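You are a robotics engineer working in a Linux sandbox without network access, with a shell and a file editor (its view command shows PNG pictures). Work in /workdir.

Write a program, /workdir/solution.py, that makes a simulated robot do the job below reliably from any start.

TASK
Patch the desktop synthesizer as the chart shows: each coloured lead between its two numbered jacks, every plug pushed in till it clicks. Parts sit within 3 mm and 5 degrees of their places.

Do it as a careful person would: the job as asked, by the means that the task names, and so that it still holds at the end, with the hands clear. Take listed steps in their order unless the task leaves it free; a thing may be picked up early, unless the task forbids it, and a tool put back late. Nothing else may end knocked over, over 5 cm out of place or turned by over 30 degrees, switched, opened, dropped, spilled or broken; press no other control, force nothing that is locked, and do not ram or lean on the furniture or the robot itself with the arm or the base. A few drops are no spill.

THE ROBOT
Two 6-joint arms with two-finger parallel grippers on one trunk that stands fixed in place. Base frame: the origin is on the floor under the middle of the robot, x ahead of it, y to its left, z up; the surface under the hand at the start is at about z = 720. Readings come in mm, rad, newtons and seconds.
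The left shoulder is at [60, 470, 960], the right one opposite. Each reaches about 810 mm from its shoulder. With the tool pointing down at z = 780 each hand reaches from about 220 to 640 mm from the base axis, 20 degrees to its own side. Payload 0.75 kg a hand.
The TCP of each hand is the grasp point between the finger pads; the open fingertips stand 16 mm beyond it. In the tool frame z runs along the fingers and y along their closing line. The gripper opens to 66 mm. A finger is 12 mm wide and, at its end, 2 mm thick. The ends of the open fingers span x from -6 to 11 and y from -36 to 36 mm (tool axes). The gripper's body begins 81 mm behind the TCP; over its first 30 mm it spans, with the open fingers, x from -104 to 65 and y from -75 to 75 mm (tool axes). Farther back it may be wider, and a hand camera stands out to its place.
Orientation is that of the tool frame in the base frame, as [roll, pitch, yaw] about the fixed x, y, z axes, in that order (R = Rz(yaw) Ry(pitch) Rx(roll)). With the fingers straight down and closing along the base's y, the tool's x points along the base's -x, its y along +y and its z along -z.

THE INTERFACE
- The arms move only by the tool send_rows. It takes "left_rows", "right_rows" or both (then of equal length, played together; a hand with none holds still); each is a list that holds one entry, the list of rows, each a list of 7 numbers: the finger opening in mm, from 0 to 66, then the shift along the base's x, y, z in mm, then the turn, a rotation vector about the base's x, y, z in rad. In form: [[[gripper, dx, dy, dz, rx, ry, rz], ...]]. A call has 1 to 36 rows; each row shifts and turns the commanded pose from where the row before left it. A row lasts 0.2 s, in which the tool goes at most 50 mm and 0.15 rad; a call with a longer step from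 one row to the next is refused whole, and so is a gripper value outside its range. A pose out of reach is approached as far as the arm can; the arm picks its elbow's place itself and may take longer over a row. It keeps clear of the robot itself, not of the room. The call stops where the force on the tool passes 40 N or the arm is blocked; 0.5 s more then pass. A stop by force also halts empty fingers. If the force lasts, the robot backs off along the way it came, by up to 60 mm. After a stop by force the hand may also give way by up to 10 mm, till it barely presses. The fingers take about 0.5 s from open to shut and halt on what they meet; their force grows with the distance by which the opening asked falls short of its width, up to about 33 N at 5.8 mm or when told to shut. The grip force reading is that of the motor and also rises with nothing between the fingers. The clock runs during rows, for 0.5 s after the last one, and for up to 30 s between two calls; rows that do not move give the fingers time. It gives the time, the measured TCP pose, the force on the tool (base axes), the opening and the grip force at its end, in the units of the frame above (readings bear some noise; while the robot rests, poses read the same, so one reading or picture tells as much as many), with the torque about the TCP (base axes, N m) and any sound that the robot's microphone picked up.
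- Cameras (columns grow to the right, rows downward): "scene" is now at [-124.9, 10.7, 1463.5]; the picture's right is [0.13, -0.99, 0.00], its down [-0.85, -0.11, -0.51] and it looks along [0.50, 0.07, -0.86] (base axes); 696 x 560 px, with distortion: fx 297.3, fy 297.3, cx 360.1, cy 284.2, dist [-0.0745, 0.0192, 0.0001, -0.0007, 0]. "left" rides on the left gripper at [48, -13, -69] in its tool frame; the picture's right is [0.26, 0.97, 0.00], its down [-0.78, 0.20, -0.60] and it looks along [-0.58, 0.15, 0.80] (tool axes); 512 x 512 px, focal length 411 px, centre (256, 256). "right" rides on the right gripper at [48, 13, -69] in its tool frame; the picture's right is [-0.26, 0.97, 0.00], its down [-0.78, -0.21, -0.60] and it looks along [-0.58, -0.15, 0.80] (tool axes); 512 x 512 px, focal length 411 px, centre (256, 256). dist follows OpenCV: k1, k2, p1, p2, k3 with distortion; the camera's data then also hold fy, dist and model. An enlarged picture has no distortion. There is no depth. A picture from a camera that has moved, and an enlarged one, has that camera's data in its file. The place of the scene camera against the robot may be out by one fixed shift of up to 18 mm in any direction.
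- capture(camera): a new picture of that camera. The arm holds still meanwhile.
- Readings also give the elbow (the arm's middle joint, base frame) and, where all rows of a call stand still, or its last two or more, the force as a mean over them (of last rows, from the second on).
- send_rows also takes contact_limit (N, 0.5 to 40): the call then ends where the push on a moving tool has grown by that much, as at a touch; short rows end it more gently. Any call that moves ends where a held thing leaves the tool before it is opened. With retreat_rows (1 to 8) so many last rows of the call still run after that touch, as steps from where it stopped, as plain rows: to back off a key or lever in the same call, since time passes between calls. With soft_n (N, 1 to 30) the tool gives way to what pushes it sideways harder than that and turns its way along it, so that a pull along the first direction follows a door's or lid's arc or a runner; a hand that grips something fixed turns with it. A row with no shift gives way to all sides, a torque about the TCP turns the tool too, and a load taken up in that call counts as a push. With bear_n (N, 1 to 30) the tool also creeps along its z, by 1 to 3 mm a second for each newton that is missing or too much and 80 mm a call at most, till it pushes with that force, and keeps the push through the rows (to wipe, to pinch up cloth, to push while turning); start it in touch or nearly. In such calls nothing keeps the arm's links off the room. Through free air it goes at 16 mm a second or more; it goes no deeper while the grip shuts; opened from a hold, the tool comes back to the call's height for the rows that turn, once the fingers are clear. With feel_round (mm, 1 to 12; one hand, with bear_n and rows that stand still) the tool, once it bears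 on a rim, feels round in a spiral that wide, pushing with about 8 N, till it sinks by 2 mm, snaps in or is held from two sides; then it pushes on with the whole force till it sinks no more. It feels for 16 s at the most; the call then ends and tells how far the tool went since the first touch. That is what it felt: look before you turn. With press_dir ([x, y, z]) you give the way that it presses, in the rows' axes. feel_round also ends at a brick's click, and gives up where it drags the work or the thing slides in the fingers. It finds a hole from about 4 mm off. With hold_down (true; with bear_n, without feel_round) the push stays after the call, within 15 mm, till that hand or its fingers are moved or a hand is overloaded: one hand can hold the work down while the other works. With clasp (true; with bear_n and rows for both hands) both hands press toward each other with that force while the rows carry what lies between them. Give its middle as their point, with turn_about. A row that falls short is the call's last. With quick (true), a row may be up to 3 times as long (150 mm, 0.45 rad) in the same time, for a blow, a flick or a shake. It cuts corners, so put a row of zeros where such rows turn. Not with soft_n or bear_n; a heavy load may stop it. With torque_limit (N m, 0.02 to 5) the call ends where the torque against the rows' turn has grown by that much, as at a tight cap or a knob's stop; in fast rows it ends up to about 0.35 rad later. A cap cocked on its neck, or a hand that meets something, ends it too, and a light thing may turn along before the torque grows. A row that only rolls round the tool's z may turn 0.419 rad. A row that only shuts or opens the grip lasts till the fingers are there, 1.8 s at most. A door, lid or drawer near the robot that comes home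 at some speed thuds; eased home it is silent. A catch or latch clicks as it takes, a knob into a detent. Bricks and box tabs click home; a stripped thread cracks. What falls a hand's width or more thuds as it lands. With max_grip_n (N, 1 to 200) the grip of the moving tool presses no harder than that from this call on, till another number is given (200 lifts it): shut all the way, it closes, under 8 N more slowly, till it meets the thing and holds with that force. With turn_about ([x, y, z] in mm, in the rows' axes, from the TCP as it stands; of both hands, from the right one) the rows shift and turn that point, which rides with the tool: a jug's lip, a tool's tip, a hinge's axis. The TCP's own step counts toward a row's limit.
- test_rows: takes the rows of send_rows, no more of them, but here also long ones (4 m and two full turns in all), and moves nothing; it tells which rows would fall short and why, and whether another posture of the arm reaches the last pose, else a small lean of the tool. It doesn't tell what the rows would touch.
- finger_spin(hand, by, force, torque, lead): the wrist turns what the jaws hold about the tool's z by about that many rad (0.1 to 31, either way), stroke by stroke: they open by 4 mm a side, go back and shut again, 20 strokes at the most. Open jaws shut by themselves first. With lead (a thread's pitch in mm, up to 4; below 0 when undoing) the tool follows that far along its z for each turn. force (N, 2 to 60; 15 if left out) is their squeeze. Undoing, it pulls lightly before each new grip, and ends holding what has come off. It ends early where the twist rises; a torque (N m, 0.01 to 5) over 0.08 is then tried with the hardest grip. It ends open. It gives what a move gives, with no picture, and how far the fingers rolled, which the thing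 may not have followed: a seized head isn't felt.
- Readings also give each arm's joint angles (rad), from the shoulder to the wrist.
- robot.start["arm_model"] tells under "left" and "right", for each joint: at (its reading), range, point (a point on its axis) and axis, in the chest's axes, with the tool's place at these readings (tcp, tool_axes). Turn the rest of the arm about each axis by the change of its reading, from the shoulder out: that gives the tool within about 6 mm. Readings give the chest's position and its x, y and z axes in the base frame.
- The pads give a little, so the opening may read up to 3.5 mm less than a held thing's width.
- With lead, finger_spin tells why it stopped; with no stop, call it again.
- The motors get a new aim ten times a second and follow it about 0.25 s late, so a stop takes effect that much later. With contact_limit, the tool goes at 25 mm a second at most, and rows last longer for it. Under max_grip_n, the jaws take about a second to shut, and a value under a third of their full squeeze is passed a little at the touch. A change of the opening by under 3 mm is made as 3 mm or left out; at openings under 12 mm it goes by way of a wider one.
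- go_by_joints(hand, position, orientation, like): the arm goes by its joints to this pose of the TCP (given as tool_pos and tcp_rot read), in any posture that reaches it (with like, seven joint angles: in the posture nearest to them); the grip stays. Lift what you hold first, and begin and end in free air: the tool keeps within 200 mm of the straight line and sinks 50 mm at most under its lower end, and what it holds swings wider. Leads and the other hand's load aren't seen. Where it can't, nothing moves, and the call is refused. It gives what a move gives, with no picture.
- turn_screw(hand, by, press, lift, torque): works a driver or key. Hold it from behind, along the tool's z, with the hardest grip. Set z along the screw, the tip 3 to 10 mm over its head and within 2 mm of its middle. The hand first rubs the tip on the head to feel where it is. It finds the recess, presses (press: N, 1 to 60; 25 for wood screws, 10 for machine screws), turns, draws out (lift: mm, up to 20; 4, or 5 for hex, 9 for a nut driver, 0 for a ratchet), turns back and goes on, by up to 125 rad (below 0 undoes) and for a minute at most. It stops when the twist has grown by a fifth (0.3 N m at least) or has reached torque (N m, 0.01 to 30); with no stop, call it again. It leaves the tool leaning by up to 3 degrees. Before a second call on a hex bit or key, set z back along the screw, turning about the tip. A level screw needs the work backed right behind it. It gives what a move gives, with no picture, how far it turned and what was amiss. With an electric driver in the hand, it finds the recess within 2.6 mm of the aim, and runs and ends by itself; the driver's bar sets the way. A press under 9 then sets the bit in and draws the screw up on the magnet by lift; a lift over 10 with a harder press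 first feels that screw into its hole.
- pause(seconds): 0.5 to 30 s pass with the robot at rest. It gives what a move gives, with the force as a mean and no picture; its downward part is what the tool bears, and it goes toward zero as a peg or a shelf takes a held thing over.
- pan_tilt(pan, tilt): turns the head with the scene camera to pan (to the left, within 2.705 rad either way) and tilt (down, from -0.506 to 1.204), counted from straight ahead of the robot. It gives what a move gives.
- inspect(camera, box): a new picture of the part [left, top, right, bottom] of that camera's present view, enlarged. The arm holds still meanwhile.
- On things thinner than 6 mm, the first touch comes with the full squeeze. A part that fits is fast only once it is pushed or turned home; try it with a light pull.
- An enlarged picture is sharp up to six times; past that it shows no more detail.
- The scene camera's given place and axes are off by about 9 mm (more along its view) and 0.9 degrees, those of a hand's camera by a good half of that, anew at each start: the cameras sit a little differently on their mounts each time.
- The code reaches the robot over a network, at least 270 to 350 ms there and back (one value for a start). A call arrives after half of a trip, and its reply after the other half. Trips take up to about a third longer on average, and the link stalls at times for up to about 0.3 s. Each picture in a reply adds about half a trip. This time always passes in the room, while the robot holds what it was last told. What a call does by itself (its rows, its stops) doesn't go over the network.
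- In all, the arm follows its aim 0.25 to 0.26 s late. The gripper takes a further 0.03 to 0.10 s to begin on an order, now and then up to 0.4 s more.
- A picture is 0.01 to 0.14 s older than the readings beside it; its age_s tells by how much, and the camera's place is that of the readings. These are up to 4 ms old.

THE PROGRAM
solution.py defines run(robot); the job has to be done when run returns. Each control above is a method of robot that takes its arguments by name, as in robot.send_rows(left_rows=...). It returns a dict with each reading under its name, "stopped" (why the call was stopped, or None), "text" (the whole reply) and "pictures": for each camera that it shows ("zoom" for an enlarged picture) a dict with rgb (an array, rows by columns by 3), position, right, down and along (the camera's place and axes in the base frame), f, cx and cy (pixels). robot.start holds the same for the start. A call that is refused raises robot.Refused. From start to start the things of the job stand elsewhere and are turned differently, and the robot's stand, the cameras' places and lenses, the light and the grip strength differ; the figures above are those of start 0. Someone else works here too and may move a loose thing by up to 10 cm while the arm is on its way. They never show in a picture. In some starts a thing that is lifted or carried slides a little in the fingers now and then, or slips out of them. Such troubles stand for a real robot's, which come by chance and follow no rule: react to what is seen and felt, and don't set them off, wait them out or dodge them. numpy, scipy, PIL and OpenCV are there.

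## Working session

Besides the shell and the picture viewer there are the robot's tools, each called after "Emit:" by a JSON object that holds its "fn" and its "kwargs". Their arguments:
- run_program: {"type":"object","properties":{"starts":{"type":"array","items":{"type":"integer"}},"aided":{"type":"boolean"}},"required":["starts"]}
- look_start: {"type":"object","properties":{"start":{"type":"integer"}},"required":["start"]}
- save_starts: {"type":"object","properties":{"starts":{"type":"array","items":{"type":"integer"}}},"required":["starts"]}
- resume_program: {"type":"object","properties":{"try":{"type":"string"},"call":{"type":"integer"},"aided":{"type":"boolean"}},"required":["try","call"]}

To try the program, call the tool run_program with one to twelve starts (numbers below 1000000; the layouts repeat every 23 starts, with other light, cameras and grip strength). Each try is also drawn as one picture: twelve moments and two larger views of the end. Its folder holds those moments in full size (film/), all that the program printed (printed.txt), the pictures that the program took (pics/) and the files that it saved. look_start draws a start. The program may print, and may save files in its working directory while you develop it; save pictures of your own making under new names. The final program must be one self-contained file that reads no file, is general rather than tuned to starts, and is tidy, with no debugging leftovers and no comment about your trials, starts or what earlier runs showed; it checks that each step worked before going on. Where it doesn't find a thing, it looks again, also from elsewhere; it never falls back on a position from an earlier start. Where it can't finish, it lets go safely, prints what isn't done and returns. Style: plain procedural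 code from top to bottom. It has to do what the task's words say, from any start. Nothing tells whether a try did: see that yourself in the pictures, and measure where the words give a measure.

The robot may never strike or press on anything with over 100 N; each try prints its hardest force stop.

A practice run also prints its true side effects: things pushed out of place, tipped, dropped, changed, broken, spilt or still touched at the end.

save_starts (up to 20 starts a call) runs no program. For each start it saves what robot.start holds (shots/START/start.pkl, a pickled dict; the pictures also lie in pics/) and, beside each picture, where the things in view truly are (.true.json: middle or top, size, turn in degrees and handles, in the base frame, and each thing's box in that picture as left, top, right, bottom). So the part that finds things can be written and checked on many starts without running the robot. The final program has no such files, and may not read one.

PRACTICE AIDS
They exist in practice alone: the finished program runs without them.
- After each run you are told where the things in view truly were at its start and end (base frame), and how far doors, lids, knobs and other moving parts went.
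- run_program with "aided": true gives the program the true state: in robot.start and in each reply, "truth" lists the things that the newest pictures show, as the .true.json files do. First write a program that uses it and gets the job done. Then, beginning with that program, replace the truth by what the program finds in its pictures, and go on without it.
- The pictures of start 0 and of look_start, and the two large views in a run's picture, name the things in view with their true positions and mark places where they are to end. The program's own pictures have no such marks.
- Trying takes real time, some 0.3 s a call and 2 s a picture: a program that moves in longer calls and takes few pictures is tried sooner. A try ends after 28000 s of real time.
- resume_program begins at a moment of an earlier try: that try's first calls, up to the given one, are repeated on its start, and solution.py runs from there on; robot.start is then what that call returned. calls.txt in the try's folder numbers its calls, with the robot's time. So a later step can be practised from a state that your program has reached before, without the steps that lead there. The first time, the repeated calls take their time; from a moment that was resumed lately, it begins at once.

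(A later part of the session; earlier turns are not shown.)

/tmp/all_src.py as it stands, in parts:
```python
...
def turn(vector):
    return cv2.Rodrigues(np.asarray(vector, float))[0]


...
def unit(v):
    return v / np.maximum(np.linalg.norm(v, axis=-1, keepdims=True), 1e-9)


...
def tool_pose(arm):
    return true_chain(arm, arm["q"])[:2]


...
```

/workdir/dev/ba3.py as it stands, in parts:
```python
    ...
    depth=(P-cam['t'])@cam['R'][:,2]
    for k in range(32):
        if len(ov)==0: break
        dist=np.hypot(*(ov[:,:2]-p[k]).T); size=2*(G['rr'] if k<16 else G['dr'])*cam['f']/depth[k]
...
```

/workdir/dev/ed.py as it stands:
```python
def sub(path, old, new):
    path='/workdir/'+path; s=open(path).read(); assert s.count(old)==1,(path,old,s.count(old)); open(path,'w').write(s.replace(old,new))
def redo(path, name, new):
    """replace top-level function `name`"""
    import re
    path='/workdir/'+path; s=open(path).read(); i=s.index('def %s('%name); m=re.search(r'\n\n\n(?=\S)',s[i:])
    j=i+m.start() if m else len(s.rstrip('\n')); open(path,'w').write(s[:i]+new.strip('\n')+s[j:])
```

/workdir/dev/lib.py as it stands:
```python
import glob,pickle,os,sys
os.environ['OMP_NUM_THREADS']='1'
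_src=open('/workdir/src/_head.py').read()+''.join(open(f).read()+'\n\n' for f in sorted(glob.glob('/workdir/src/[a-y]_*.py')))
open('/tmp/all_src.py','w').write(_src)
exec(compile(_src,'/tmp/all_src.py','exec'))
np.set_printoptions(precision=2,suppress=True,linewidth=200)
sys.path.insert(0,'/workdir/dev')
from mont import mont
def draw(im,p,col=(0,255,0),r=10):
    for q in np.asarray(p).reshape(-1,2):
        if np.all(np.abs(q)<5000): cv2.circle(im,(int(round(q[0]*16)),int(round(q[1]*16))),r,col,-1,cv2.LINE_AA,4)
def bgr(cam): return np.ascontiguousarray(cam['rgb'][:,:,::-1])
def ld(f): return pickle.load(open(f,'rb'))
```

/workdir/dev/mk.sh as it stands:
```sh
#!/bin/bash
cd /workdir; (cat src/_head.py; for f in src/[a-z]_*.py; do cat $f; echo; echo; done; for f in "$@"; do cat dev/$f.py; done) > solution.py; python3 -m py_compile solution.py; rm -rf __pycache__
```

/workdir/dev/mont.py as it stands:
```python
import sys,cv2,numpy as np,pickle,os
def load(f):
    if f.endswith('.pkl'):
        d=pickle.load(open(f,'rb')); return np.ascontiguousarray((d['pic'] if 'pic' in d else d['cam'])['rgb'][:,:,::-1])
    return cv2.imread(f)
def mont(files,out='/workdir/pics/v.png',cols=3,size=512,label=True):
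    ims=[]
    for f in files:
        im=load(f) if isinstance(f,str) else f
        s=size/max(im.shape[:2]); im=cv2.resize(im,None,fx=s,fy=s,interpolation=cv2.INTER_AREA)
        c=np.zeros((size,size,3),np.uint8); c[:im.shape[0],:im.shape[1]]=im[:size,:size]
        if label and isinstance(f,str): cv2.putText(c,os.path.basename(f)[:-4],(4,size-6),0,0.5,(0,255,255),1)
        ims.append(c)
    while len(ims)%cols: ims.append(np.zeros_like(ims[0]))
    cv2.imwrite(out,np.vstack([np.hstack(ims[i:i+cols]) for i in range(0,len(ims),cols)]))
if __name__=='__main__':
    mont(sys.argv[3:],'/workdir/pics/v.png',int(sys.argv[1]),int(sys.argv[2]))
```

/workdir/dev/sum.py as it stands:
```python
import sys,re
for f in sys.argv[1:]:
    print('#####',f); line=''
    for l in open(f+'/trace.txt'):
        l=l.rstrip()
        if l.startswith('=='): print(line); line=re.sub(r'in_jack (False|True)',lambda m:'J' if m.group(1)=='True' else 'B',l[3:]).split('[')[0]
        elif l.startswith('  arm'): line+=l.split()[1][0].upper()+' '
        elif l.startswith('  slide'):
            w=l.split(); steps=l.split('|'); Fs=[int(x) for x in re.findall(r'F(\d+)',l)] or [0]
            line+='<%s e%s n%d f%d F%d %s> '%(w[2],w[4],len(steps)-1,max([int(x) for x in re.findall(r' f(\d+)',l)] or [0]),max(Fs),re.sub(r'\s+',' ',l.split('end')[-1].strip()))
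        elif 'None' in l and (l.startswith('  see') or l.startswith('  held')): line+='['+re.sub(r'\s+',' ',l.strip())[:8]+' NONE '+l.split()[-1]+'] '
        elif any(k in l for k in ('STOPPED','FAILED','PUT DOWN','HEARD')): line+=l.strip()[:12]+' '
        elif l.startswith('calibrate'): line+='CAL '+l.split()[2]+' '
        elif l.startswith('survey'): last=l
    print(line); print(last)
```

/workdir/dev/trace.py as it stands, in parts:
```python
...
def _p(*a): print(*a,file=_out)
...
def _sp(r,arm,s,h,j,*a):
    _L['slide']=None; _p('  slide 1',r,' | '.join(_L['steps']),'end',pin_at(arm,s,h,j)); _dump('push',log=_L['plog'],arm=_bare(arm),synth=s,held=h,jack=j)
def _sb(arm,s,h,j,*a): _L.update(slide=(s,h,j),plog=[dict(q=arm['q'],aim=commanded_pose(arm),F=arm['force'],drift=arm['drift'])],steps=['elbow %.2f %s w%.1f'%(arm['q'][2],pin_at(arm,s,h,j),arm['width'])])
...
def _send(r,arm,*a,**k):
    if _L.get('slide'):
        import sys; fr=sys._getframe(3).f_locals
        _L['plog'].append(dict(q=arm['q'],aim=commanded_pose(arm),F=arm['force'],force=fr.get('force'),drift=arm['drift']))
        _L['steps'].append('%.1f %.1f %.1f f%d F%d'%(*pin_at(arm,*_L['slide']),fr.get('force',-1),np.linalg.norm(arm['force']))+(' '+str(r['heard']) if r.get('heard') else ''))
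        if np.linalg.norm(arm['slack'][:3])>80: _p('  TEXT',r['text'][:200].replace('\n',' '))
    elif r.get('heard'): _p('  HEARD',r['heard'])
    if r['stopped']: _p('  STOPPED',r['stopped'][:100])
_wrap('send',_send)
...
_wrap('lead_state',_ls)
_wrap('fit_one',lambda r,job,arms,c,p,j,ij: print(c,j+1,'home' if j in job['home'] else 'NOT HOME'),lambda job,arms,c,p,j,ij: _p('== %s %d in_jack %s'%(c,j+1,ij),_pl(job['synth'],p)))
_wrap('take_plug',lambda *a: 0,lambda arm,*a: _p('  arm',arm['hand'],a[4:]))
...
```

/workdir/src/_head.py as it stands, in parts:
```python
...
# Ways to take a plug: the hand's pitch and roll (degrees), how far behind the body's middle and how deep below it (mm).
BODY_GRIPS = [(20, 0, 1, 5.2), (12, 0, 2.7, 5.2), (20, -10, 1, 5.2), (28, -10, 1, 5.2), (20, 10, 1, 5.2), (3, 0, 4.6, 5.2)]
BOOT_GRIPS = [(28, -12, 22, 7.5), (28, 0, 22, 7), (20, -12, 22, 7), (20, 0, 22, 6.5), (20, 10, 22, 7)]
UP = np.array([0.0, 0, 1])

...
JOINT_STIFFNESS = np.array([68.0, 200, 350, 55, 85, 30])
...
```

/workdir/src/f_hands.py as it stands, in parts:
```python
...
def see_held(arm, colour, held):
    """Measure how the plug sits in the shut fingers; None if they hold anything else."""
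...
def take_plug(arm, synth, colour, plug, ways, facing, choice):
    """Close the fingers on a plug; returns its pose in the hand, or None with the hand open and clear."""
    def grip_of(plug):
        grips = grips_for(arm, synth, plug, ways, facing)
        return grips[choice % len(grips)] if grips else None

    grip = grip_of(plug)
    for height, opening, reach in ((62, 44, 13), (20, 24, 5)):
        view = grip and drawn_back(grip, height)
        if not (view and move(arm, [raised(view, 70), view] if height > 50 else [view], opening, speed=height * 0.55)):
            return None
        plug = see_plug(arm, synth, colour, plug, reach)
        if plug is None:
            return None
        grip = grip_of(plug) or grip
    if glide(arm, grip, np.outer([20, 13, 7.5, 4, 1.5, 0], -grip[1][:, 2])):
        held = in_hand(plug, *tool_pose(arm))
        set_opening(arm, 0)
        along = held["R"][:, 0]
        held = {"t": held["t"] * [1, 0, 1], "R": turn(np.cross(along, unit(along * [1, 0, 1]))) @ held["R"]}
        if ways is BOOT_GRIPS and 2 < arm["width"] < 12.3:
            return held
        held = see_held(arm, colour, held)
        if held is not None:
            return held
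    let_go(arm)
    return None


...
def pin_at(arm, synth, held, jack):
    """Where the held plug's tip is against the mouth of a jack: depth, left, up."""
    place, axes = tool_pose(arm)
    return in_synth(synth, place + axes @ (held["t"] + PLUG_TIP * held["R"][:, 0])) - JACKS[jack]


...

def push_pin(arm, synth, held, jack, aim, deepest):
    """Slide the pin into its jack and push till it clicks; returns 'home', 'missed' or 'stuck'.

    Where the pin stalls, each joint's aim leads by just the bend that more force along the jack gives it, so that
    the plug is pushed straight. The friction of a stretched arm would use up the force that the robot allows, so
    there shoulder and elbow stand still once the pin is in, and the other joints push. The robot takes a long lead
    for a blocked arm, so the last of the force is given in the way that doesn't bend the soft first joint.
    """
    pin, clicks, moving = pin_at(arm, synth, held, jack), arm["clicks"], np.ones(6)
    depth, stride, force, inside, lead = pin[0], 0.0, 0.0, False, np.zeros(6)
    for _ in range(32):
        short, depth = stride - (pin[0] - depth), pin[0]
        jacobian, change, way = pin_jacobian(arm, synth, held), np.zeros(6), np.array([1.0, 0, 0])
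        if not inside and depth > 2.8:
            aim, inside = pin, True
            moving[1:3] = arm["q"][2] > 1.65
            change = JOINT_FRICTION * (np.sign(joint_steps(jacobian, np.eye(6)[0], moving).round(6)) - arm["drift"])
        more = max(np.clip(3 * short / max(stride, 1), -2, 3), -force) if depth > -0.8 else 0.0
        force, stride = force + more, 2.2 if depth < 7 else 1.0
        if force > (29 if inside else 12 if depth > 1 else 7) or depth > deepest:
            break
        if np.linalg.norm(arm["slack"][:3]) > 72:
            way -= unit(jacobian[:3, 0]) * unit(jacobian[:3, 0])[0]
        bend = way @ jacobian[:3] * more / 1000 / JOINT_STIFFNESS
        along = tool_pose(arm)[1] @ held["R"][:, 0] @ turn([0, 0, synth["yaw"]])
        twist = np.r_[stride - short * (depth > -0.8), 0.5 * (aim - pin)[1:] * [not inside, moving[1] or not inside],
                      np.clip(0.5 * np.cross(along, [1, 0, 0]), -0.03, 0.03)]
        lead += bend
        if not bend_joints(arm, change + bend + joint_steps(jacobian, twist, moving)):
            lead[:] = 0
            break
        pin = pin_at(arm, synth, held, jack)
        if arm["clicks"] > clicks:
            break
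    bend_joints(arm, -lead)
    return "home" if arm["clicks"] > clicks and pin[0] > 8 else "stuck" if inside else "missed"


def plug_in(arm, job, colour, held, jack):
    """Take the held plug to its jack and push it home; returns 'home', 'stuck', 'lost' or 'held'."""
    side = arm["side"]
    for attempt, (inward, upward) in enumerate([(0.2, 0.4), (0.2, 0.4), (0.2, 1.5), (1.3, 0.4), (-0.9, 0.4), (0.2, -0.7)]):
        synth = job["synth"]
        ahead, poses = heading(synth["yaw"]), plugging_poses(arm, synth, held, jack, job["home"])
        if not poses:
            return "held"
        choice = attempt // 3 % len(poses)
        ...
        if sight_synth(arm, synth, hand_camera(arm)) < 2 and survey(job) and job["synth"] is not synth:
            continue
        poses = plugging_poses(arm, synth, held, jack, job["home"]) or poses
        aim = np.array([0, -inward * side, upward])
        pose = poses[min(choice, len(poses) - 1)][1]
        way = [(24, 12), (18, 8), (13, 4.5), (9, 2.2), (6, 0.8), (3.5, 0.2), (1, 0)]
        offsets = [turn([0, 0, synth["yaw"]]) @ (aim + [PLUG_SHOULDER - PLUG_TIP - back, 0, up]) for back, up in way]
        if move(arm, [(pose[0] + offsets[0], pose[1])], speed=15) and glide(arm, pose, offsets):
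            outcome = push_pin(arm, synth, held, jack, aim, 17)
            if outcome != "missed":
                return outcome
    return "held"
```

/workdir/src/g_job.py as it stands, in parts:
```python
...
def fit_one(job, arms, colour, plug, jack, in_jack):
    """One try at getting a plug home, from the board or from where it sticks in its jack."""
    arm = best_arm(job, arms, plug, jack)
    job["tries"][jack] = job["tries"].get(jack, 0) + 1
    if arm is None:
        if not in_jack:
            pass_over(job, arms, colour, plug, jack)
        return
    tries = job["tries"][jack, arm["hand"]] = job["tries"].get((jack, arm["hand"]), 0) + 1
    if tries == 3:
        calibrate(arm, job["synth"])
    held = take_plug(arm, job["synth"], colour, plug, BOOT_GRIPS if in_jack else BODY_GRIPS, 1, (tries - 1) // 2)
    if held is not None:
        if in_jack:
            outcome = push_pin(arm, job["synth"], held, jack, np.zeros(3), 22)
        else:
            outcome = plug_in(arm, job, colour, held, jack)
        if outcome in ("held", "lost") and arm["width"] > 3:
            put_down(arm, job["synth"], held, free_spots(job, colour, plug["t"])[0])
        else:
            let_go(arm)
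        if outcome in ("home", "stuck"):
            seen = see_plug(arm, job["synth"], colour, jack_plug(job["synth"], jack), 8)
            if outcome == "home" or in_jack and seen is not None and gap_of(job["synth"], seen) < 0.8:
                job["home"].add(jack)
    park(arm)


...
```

```bash
cd /workdir; python3 dev/sum.py runs/029_*; grep -h TEXT runs/029_*/trace.txt | head -3
```

```text
##### runs/029_start1
CAL True CAL True 
green 7 B L <stuck e1.11 n7 f6 F26 [ 8.6 -0.1 0.2]> 
green 7 J L STOPPED stop <stuck e1.47 n12 f27 F24 [41. 26.5 15. ]> 
green 12 B R <missed e1.14 n4 f7 F22 [ 0.9 1.3 -0.4]> <stuck e1.10 n6 f5 F22 [7.7 0.5 0.8]> 
green 12 J R [held w0. NONE #38] 
green 7 J CAL True L <stuck e1.26 n11 f29 F30 [ 7.3 -1.2 -0.8]> 
green 12 J CAL True R <stuck e1.27 n12 f29 F37 [ 7.5 2.8 -0.6]> 
red 3 B L <stuck e1.54 n6 f3 F17 [ 7.7 -0.4 -0.3]> 
red 3 J L [held w0. NONE #70] 
red 6 B L <stuck e1.23 n6 f3 F18 [8.4 0. 0.1]> 
red 6 J L [held w0. NONE #82] 
red 3 J CAL True L [held w1. NONE #91] 
red 6 J CAL True L STOPPED stop <stuck e1.40 n10 f23 F20 [ 5.5 -1.6 -0.6]> 
survey True [527.4  40.  786.4] 0.36 t920 call 416 #102
##### runs/029_start101
CAL True CAL True 
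green 7 B R <stuck e1.09 n8 f8 F19 [7.6 1. 0.4]> 
green 7 J L [held w0. NONE #22] 
green 12 B R <stuck e1.57 n6 f2 F17 [8. 1. 0.8]> 
green 12 J R [held w1. NONE #34] 
green 7 J R <home e1.35 n12 f22 F27 [12.4 -1.4 8. ]> 
green 12 J CAL True R [held w0. NONE #48] 
red 3 B L <stuck e1.15 n6 f4 F21 [ 8.4 -0.9 -0.4]> 
red 3 J L [held w0. NONE #60] 
red 6 B L <stuck e1.02 n7 f8 F26 [ 7.9 -0.7 -0.3]> 
red 6 J R [held w1. NONE #72] 
red 3 J CAL True L [held w0. NONE #81] 
red 6 J L [held w0. NONE #85] 
survey True [519.4 -64.5 782.2] 0.45 t697 call 337 #86
##### runs/029_start13
CAL True CAL True 
red 3 B R <stuck e1.13 n6 f2 F22 [8.3 1.6 1.7]> 
red 3 J L STOPPED stop <stuck e1.02 n11 f23 F27 [43.5 22.5 15.7]> 
red 6 B R <stuck e1.21 n7 f7 F18 [8.8 0.7 1.1]> 
red 6 J R <stuck e1.55 n12 f29 F29 [7.9 3. 0.9]> 
red 3 J R <home e1.19 n14 f26 F32 [14.8 -0.3 7. ]> 
red 6 J CAL True R <stuck e1.30 n12 f28 F35 [19.2 0.8 8.5]> 
green 7 B R <stuck e1.16 n7 f6 F24 [ 7.7 0.4 -0.2]> 
green 7 J R [held w2. NONE #63] 
green 12 B R <stuck e1.73 n7 f6 F21 [ 8.9 -0. 0.4]> 
green 12 J R <missed e1.99 n6 f14 F16 [1.8 2.2 0.7]> 
green 7 J CAL True R [held w1. NONE #84] 
green 12 J CAL True R <stuck e1.86 n12 f31 F31 [ 5.8 -0.4 -1.4]> 
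survey True [ 537.8 -175.2  779.5] -4.72 t933 call 425 #95
##### runs/029_start20
CAL True CAL True 
red 3 B L <stuck e1.41 n9 f12 F17 [ 8.5 -0.2 1.4]> 
red 3 J L <home e1.73 n12 f19 F28 [13.2 -0. 1.3]> 
red 6 B L <stuck e1.05 n6 f3 F21 [ 8.6 0.1 -0.2]> 
red 6 J L <home e1.43 n9 f13 F18 [11.8 -0.4 1.5]> 
green 7 B R <stuck e1.15 n11 f15 F25 [9.1 0.4 2.2]> 
green 7 J L <stuck e1.24 n13 f30 F18 [ 8.2 -1.1 -1.9]> 
green 12 B R <stuck e1.39 n8 f8 F16 [7.8 0.3 0.1]> 
green 12 J R <home e1.68 n12 f21 F30 [11.4 -0.8 6.6]> 
green 7 J L <stuck e1.27 n13 f29 F27 [ 8.8 -2.3 -0.4]> 
survey True [523.8 -29.1 793.3] 0.01 t774 call 331 #68
  TEXT time_s: 287.0 left_tool_pos: [484.2, 74.4, 787.2] left_tcp_rot: [3.114, 0.48, -3.131] left_wrist_force: [-24.5, 2.1, 1.7] left_ft_torque: [-0.39, 0.25, -0.07] left_gripper_width: 6.2 left_gripper_forc
  TEXT time_s: 289.5 left_tool_pos: [484.2, 74.5, 787.5] left_tcp_rot: [3.107, 0.48, 3.141] left_wrist_force: [-29.7, 7.9, 0.0] left_ft_torque: [0.05, 0.28, -0.04] left_gripper_width: 6.2 left_gripper_force:
  TEXT time_s: 242.1 left_tool_pos: [305.5, 426.7, 1028.5] left_tcp_rot: [3.138, -0.016, 3.097] left_wrist_force: [0.6, 0.2, 1.1] left_ft_torque: [0.0, -0.01, 0.02] left_gripper_width: 21.1 left_gripper_forc
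```

```bash
cd /workdir && grep -A5 "in_jack True" runs/029_start1/trace.txt | grep -v "^--" | cut -c1-520 | head -24; grep -A5 "in_jack True" runs/029_start13/trace.txt | grep -v "^--" | cut -c1-620 | head -12
```

```text
== green 7 in_jack True [-19.4  41.9   0. ] y0 p0
  arm left (1, 0)
  see 13 [-21.1  42.    1.7] y0 p-2 n6 d0.3 s0.99 f0.55 f0.43 f0.49 f0.39 f0.48 #20
  see 5 [-21.1  41.8   0.9] y0 p-2 n2 d0.5 s1.00 f0.57 f0.62 f0.71 f0.82 #21
  STOPPED stopped in row 2 (left hand): the held thing left the tool; the commanded pose is now the measured o
  slide 1 stuck elbow 1.47 [ 5.7 -1.7 -0.3] w6.5 | 5.4 -2.8 -0.6 f0 F1 | 5.5 -3.1 -0.0 f3 F7 | 5.5 -3.2 0.4 f5 F6 | 5.7 -3.3 0.7 f8 F12 | 6.4 -2.5 1.9 f11 F10 | 6.6 -2.9 2.3 f13 F12 | 6.7 -3.2 2.5 f16 F17 | 6.8 -3.0 2.7 f19 F18 | 7.0 -3.3 2.8 f22 F21 | 7.1 -3.5 3.0 f24 F24 | 41.0 26.7 15.0 f27 F3 | 41.0 26.5 15.0 f27 F1 end [41.  26.5 15. ]
== green 12 in_jack True [-19.6 -97.9   0. ] y-3 p0
  arm right (1, 0)
  see 13 [-19.8 -97.6   0.8] y-1 p-2 n7 d0.8 s1.00 f0.67 f0.69 #36
  see 5 [-20.4 -97.4   0.5] y-1 p-2 n2 d0.4 s1.00 f0.60 f0.67 f0.81 f0.78 #37
  held w0.0 [-15.5  -0.   22.9] -> None  #38
survey True [527.4  40.  786.4] 0.36 t372 call 164 #39
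== green 7 in_jack True [-18.8  41.1   0. ] y3 p0
  mount [ 44.5  -9.  -68.9] 0.81
  view 7 d12.3 #40
  view 8 d2.9 #41
  view 8 d0.6 #42
  view 7 d2.5 #43
== green 12 in_jack True [-20.4 -97.3   0. ] y-4 p0
  mount [ 44.    9.7 -65.7] 0.88
  view 8 d13.1 #50
  view 8 d1.2 #51
  view 6 d1.8 #52
  view 8 d2.0 #53
== red 3 in_jack True [-18.7 152.4   0. ] y4 p0
  arm left (1, 0)
  see 13 [-21.4 152.7   2.5] y4 p-2 n7 d1.3 s1.00 f0.61 f0.52 f0.43 f0.55 f0.46 #20
  see 5 [-23.  152.5   2.5] y4 p-4 n3 d0.3 s0.92 f0.58 f0.65 f0.67 f0.57 f0.33 f0.38 f0.42 f0.61 f0.53 f0.49 #21
  TEXT time_s: 128.1 left_tool_pos: [478.5, -15.1, 795.4] left_tcp_rot: [-2.903, 0.504, -2.969] left_wrist_force: [-18.1, 0.9, -3.2] left_ft_torque: [-0.42, 0.52, -0.03] left_gripper_width: 4.4 left_gripper_
  TEXT time_s: 129.3 left_tool_pos: [478.7, -14.9, 795.6] left_tcp_rot: [-2.906, 0.506, -2.976] left_wrist_force: [-25.3, 11.2, -1.2] left_ft_torque: [-0.34, 0.51, 0.04] left_gripper_width: 4.4 left_gripper_
== red 6 in_jack True [-18.6  70.    0. ] y-1 p0
  arm right (1, 0)
  see 13 [-19.8  70.    4. ] y0 p4 n7 d0.6 s1.00 f0.50 f0.46 f0.53 f0.42 f0.47 #33
  see 5 [-21.4  70.2   3.7] y0 p3 n3 d0.4 s0.88 f0.56 f0.55 f0.25 f0.56 f0.62 f0.26 f0.29 f0.54 f0.69 f0.34 #34
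  slide 1 stuck elbow 1.55 [5.6 1.  4.8] w6.5 | 5.8 2.6 3.4 f0 F3 | 6.1 3.1 2.6 f2 F4 | 5.8 3.3 1.7 f5 F11 | 5.8 3.2 1.5 f8 F13 | 5.9 3.2 1.5 f11 F14 | 5.9 3.3 1.1 f14 F19 | 6.0 3.2 1.1 f17 F18 | 6.1 3.4 1.0 f20 F26 | 6.1 3.3 1.0 f22 F25 | 6.4 3.4 0.9 f25 F29 | 7.6 3.8 2.0 f28 F28 | 7.9 3.0 0.9 f29 F4 end [7.9 3.  0.9]
  see 8 [-20.4  70.9   0.3] y-2 p0 n4 d0.5 s0.79 f0.72 f0.42 #36
```

```bash
cd /workdir && cat > dev/k11.py <<'EOF'
exec(open('/workdir/dev/lib.py').read())
rows=[]
for f in sorted(sum([glob.glob('runs/%s_*/*_push.pkl'%a) for a in sys.argv[1:]],[])):
    d=ld(f); arm=d['arm']; S=[]
    for l in d['log'][:-1]:
        arm['q']=l['q']; a=tool_pose(arm)[1]@d['held']['R'][:,0]@turn([0,0,d['synth']['yaw']])
        S.append(np.r_[pin_at(arm,d['synth'],d['held'],d['jack']),np.degrees(a[1:]),l.get('force') or 0,l['q'][2]])
    S=np.array(S)
    if S[0,0]>2 or S[:,0].max()<7.5: continue
    s=arm['side']; e=S[np.argmax(S[:,0]>2.8)]; m=S[np.argmax(S[:,0]>7.5)]; z=S[-1]
    rows.append((m[5],'%-14s %s%-2d e%.2f  entry y%4.1f z%4.1f yaw%4.1f pit%4.1f | 7.5: f%4.1f y%4.1f z%4.1f yaw%4.1f pit%4.1f | end d%4.1f f%4.1f y%4.1f z%4.1f yaw%4.1f pit%4.1f'%(f[5:-13],arm['hand'][0],d['jack']+1,e[6],e[1]*s,e[2],e[3]*s,e[4],m[5],m[1]*s,m[2],m[3]*s,m[4],z[0],z[5],z[1]*s,z[2],z[3]*s,z[4])))
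for r in sorted(rows): print(r[1])
EOF
python3 dev/k11.py 028 029
```

```text
028_start1     l6  e1.19  entry y 0.2 z-0.1 yaw-0.2 pit-0.0 | 7.5: f 1.0 y 0.1 z-0.5 yaw 0.0 pit-0.2 | end d14.0 f 7.5 y 0.1 z-0.1 yaw 0.1 pit 0.5
028_start1     l3  e1.52  entry y-0.5 z-0.1 yaw-0.1 pit-0.4 | 7.5: f 1.2 y-0.3 z-0.4 yaw-0.1 pit 0.0 | end d13.2 f 3.5 y-0.4 z-0.6 yaw 0.2 pit-0.2
029_start1     l3  e1.51  entry y-0.5 z-0.3 yaw 0.2 pit-0.5 | 7.5: f 1.3 y-0.4 z-0.4 yaw-0.3 pit-0.1 | end d 7.6 f 1.3 y-0.4 z-0.4 yaw-0.3 pit-0.1
028_start102   r6  e1.41  entry y 0.1 z 0.1 yaw-0.0 pit-0.3 | 7.5: f 1.3 y-0.2 z 0.3 yaw 0.2 pit-0.1 | end d13.6 f10.8 y 0.5 z 0.3 yaw-0.1 pit 0.3
029_start13    r3  e1.10  entry y-1.5 z 1.8 yaw 0.2 pit 0.2 | 7.5: f 2.0 y-1.6 z 1.8 yaw-0.0 pit-0.3 | end d 8.2 f 2.0 y-1.6 z 1.8 yaw-0.0 pit-0.3
029_start101   r12 e1.55  entry y-0.8 z 0.2 yaw-0.1 pit-0.4 | 7.5: f 2.7 y-0.9 z 0.7 yaw-0.1 pit 0.3 | end d 7.7 f 2.7 y-0.9 z 0.7 yaw-0.1 pit 0.3
028_start14    r12 e1.31  entry y-0.6 z 0.2 yaw-0.2 pit 0.0 | 7.5: f 3.1 y-0.4 z 0.3 yaw-0.4 pit 0.1 | end d13.7 f11.5 y-0.2 z 0.2 yaw-0.1 pit 0.0
029_start20    l6  e1.02  entry y 0.1 z-0.2 yaw-0.1 pit 0.1 | 7.5: f 3.3 y 0.2 z-0.0 yaw 0.4 pit-0.2 | end d 8.1 f 3.3 y 0.2 z-0.0 yaw 0.4 pit-0.2
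029_start1     l6  e1.21  entry y-0.2 z-0.2 yaw 0.1 pit-0.0 | 7.5: f 3.4 y-0.1 z 0.1 yaw-0.2 pit 0.0 | end d 8.3 f 3.4 y-0.1 z 0.1 yaw-0.2 pit 0.0
029_start1     r12 e1.08  entry y-0.4 z 0.6 yaw-0.2 pit-0.2 | 7.5: f 3.7 y-0.4 z 0.9 yaw 0.3 pit 0.0 | end d 7.7 f 3.7 y-0.4 z 0.9 yaw 0.3 pit 0.0
028_start101   r12 e1.52  entry y-0.5 z 0.3 yaw 0.1 pit-0.1 | 7.5: f 3.9 y-0.4 z 0.1 yaw-0.4 pit 0.1 | end d14.3 f11.8 y-0.2 z 0.4 yaw 0.2 pit 0.4
029_start13    r7  e1.14  entry y-0.4 z-0.2 yaw-0.1 pit-0.3 | 7.5: f 4.0 y-0.4 z-0.2 yaw 0.0 pit-0.0 | end d 7.5 f 4.0 y-0.4 z-0.2 yaw 0.0 pit-0.0
028_start20    r12 e1.38  entry y-0.3 z 0.2 yaw-0.1 pit 0.1 | 7.5: f 4.5 y-0.2 z 0.6 yaw 0.3 pit 0.3 | end d13.2 f13.0 y 0.3 z 1.1 yaw 0.0 pit 0.2
028_start1     r12 e1.11  entry y-0.8 z-0.3 yaw-0.1 pit-0.1 | 7.5: f 4.6 y-0.5 z 0.0 yaw-0.1 pit-0.1 | end d14.2 f12.0 y-0.7 z-0.1 yaw-0.2 pit 0.2
028_start13    r6  e1.22  entry y-0.3 z 0.5 yaw-0.1 pit-0.1 | 7.5: f 4.7 y-0.7 z-0.2 yaw-0.2 pit 0.2 | end d13.6 f15.2 y-0.8 z 0.1 yaw-0.3 pit 0.4
028_start102   l3  e1.28  entry y 0.0 z-0.4 yaw-0.0 pit-0.2 | 7.5: f 4.7 y-0.3 z-0.3 yaw-0.1 pit 0.1 | end d13.0 f14.9 y-0.8 z-0.4 yaw-0.0 pit 0.3
029_start101   l3  e1.13  entry y-1.2 z-0.2 yaw-0.2 pit-0.5 | 7.5: f 4.8 y-1.2 z-0.1 yaw 0.1 pit 0.2 | end d 7.5 f 4.8 y-1.2 z-0.1 yaw 0.1 pit 0.2
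028_start14    l7  e1.31  entry y-0.3 z-0.2 yaw 0.3 pit 0.0 | 7.5: f 6.0 y 0.3 z 0.1 yaw-0.4 pit-0.1 | end d13.7 f13.7 y-0.2 z 0.0 yaw 0.1 pit 0.2
029_start13    r12 e1.71  entry y-0.2 z 0.1 yaw 0.0 pit-0.3 | 7.5: f 6.0 y-0.1 z 0.4 yaw 0.1 pit 0.4 | end d 8.8 f 6.0 y-0.1 z 0.4 yaw 0.1 pit 0.4
028_start20    l3  e1.40  entry y-0.2 z-0.2 yaw 0.2 pit-0.2 | 7.5: f 6.1 y 0.1 z-0.1 yaw-0.2 pit 0.3 | end d14.0 f16.6 y 0.5 z-0.2 yaw-0.4 pit 0.3
028_start13    r12 e1.77  entry y-0.2 z 0.5 yaw 0.0 pit 0.0 | 7.5: f 6.3 y-0.4 z 0.1 yaw-0.1 pit-0.1 | end d13.5 f17.5 y-0.6 z 0.6 yaw-0.2 pit 0.4
029_start1     l7  e1.07  entry y-0.2 z 0.0 yaw 0.2 pit-0.3 | 7.5: f 6.5 y-0.5 z 0.2 yaw 0.0 pit 0.3 | end d 8.7 f 6.5 y-0.5 z 0.2 yaw 0.0 pit 0.3
028_start1     l7  e1.09  entry y-0.3 z-0.1 yaw-0.4 pit 0.3 | 7.5: f 6.7 y-0.3 z-0.2 yaw-0.3 pit 0.3 | end d21.5 f19.9 y-1.0 z 0.1 yaw-0.2 pit 0.3
028_start101   r6  e1.04  entry y 0.3 z-0.2 yaw-0.4 pit 0.3 | 7.5: f 6.8 y 0.6 z 0.5 yaw 0.4 pit 0.1 | end d12.7 f15.8 y 0.4 z 0.2 yaw-0.1 pit 0.1
028_start102   r7  e1.53  entry y 0.4 z-0.1 yaw 0.1 pit-0.0 | 7.5: f 6.8 y-0.0 z 0.0 yaw-0.4 pit-0.1 | end d12.7 f18.7 y 0.9 z 0.1 yaw-0.5 pit 0.2
029_start20    r12 e1.37  entry y-0.1 z 0.3 yaw-0.0 pit-0.1 | 7.5: f 7.0 y 0.1 z 0.2 yaw-0.1 pit-0.0 | end d 7.7 f 7.0 y 0.1 z 0.2 yaw-0.1 pit-0.0
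029_start101   r7  e1.06  entry y-0.9 z-0.3 yaw-0.1 pit-0.2 | 7.5: f 7.1 y-0.9 z 0.2 yaw 0.2 pit-0.2 | end d 7.6 f 7.1 y-0.9 z 0.2 yaw 0.2 pit-0.2
028_start101   l3  e1.13  entry y-0.5 z-0.9 yaw-0.6 pit 0.3 | 7.5: f 7.2 y-0.5 z-0.9 yaw-0.3 pit 0.0 | end d16.2 f20.8 y-0.8 z 0.6 yaw-0.4 pit 0.7
028_start20    l6  e1.01  entry y 0.5 z 0.1 yaw-0.2 pit-0.0 | 7.5: f 7.2 y 0.9 z 0.0 yaw-0.1 pit 0.1 | end d14.9 f10.7 y 0.8 z-0.3 yaw 0.2 pit 0.3
028_start13    r3  e1.11  entry y-0.7 z 1.0 yaw-0.2 pit 0.3 | 7.5: f 7.2 y-0.3 z 1.7 yaw 0.1 pit-0.2 | end d10.1 f18.5 y-0.1 z 1.5 yaw-0.3 pit 0.0
029_start13    r6  e1.19  entry y-0.2 z 0.5 yaw 0.1 pit-0.2 | 7.5: f 7.4 y-0.9 z 1.4 yaw-0.1 pit 0.4 | end d 8.6 f 7.4 y-0.9 z 1.4 yaw-0.1 pit 0.4
029_start101   l6  e0.99  entry y-0.6 z-0.6 yaw-0.5 pit 0.8 | 7.5: f 7.5 y-1.1 z-0.3 yaw-0.4 pit 0.2 | end d 8.0 f 7.5 y-1.1 z-0.3 yaw-0.4 pit 0.2
028_start14    l6  e1.44  entry y 0.1 z-0.1 yaw-0.1 pit-0.1 | 7.5: f 8.0 y 0.2 z 0.0 yaw-0.3 pit-0.0 | end d14.3 f14.2 y 0.1 z 0.3 yaw 0.2 pit 0.3
028_start14    l3  e1.75  entry y-0.1 z-0.0 yaw 0.3 pit 0.0 | 7.5: f 8.1 y-0.2 z-0.1 yaw-0.3 pit-0.0 | end d13.9 f18.9 y 0.1 z 0.3 yaw-0.1 pit 0.2
028_start20    r7  e1.14  entry y-0.3 z 0.5 yaw-0.0 pit-0.2 | 7.5: f 8.9 y 0.4 z 1.1 yaw-0.4 pit-0.0 | end d10.7 f19.1 y 0.3 z 1.6 yaw-0.3 pit 0.0
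028_start13    r7  e1.35  entry y 0.0 z 0.1 yaw 0.1 pit-0.1 | 7.5: f 9.1 y-0.1 z 1.0 yaw-0.0 pit 0.2 | end d14.4 f15.6 y-0.5 z 0.8 yaw-0.1 pit 0.4
028_start102   r12 e2.06  entry y-0.7 z 0.3 yaw-0.2 pit-0.1 | 7.5: f 9.3 y-0.5 z 0.6 yaw-0.2 pit 0.1 | end d15.1 f21.5 y-0.3 z 0.6 yaw-0.1 pit 0.3
028_start101   r7  e1.03  entry y-0.3 z-0.0 yaw 0.1 pit 0.1 | 7.5: f11.9 y 0.0 z-0.2 yaw 0.1 pit 0.3 | end d10.1 f24.2 y-0.1 z 0.1 yaw-0.2 pit 0.5
029_start20    l3  e1.39  entry y-0.6 z-0.1 yaw-0.1 pit 0.0 | 7.5: f12.3 y 0.3 z 0.9 yaw-0.2 pit 0.2 | end d 8.4 f12.3 y 0.3 z 0.9 yaw-0.2 pit 0.2
029_start20    r7  e1.12  entry y-0.9 z 0.8 yaw 0.2 pit-0.0 | 7.5: f15.1 y 0.7 z 2.3 yaw 0.2 pit-0.6 | end d 8.2 f15.1 y 0.7 z 2.3 yaw 0.2 pit-0.6
```

```bash
cd /workdir && python3 - <<'EOF'
exec(open('/workdir/dev/ed.py').read())
sub('src/_head.py','''BODY_GRIPS = [(20, 0, 1, 5.2), (12, 0, 2.7, 5.2), (20, -10, 1, 5.2), (28, -10, 1, 5.2), (20, 10, 1, 5.2), (3, 0, 4.6, 5.2)]
BOOT_GRIPS = [(28, -12, 22, 7.5), (28, 0, 22, 7), (20, -12, 22, 7), (20, 0, 22, 6.5), (20, 10, 22, 7)]
''','''BOARD_GRIPS = [(20, 0, 1, 5.2), (12, 0, 2.7, 5.2), (20, -10, 1, 5.2), (28, -10, 1, 5.2), (20, 10, 1, 5.2), (3, 0, 4.6, 5.2)]
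JACK_GRIPS = [(26, -10, 3, 8), (20, 0, 3, 7), (26, 0, 3, 7.5), (20, -10, 3, 7.5), (20, 10, 3, 7.5)]
''')
s=open('src/f_hands.py').read().replace('BODY_GRIPS','BOARD_GRIPS'); open('src/f_hands.py','w').write(s)
s=open('src/g_job.py').read().replace('BODY_GRIPS','BOARD_GRIPS').replace('BOOT_GRIPS','JACK_GRIPS').replace('np.zeros(3), 22)','np.zeros(3))'); open('src/g_job.py','w').write(s)
sub('src/f_hands.py','''        held = {"t": held["t"] * [1, 0, 1], "R": turn(np.cross(along, unit(along * [1, 0, 1]))) @ held["R"]}
        if ways is BOOT_GRIPS and 2 < arm["width"] < 12.3:
            return held
        held = see_held(arm, colour, held)
''','''        held = see_held(arm, colour, {"t": held["t"] * [1, 0, 1], "R": turn(np.cross(along, unit(along * [1, 0, 1]))) @ held["R"]})
''')
sub('src/f_hands.py','jack, aim, deepest):','jack, aim):')
sub('src/f_hands.py','depth > deepest','depth > 17.5')
sub('src/f_hands.py','jack, aim, 17)','jack, aim)')
sub('dev/trace.py',"print(c,j+1,'home' if j in job['home'] else 'NOT HOME')","0")
sub('dev/trace.py',"        if np.linalg.norm(arm['slack'][:3])>80: _p('  TEXT',r['text'][:200].replace('\\n',' '))\n","")
sub('dev/trace.py',"held=h,jack=j)","held=h,jack=j,result=r,tune=dict(globals().get('TUNE',{})))")
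# randomized variant of push_pin / plug_in
s=open('src/f_hands.py').read(); i=s.index('def push_pin('); j=s.index('def plug_in(')
p=s[i:j]
def rep(a,b):
    global p; assert p.count(a)==1,a; p=p.replace(a,b)
rep('    for _ in range(32):\n','    for k in range(32):\n')
rep('np.array([1.0, 0, 0])\n','np.array([1.0, -arm["side"] * TUNE["side"], 0])\n')
rep('2.2 if depth < 7 else 1.0','(2.2 if not inside else TUNE["stride"]) if depth < 7 else 1.0')
rep('way -= unit(jacobian[:3, 0]) * unit(jacobian[:3, 0])[0]','way -= unit(jacobian[:3, 0]) * (unit(jacobian[:3, 0]) @ way)')
rep('np.cross(along, [1, 0, 0])','np.cross(along, [1, -arm["side"] * TUNE["yaw"], TUNE["pitch"]])')
rep('        lead += bend\n','''        if inside:
            twist[2] += TUNE["rise"] * more; aim = aim + [0, 0, TUNE["rise"] * more]
            if TUNE["dither"] and force > 4:
                new = np.array([np.cos(2.1 * k), np.sin(2.1 * k)]); twist[2] += 0.5 * (new[0] - old[0]); bend = bend + jacobian[1] * 2 * (new[1] - old[1]) / 1000 / JOINT_STIFFNESS; old = new
        lead += bend
''')
rep('    for k in range(32):\n','    old = np.zeros(2)\n    for k in range(32):\n')
open('dev/tune.py','w').write('\n\n'+p+'''
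TUNE={}; _rng=np.random.default_rng()
_tf=tool_for
def tool_for(held,goal,roll=0.0):
    if goal.get('jack') and TUNE:
        R=goal['R']@turn([0,-TUNE['pitch'],-TUNE['s']*TUNE['yaw']]); goal=dict(t=goal['t']+13.1*(goal['R']-R)[:,0]*[0,2,2],R=R)
    return _tf(held,goal,roll)
_jp=jack_plug
def jack_plug(s,j): return dict(_jp(s,j),jack=True)
_tp=take_plug
def take_plug(arm,*a):
    u=_rng.uniform
    TUNE.update(s=arm['side'],side=u(-.25,.25),rise=u(-.05,.15),yaw=u(-.025,.025),pitch=u(-.035,.035),dither=float(u()<.5),stride=u(1.1,2.2))
    return _tp(arm,*a)
''')
EOF
dev/mk.sh tune trace
```

```text
(no output)
```

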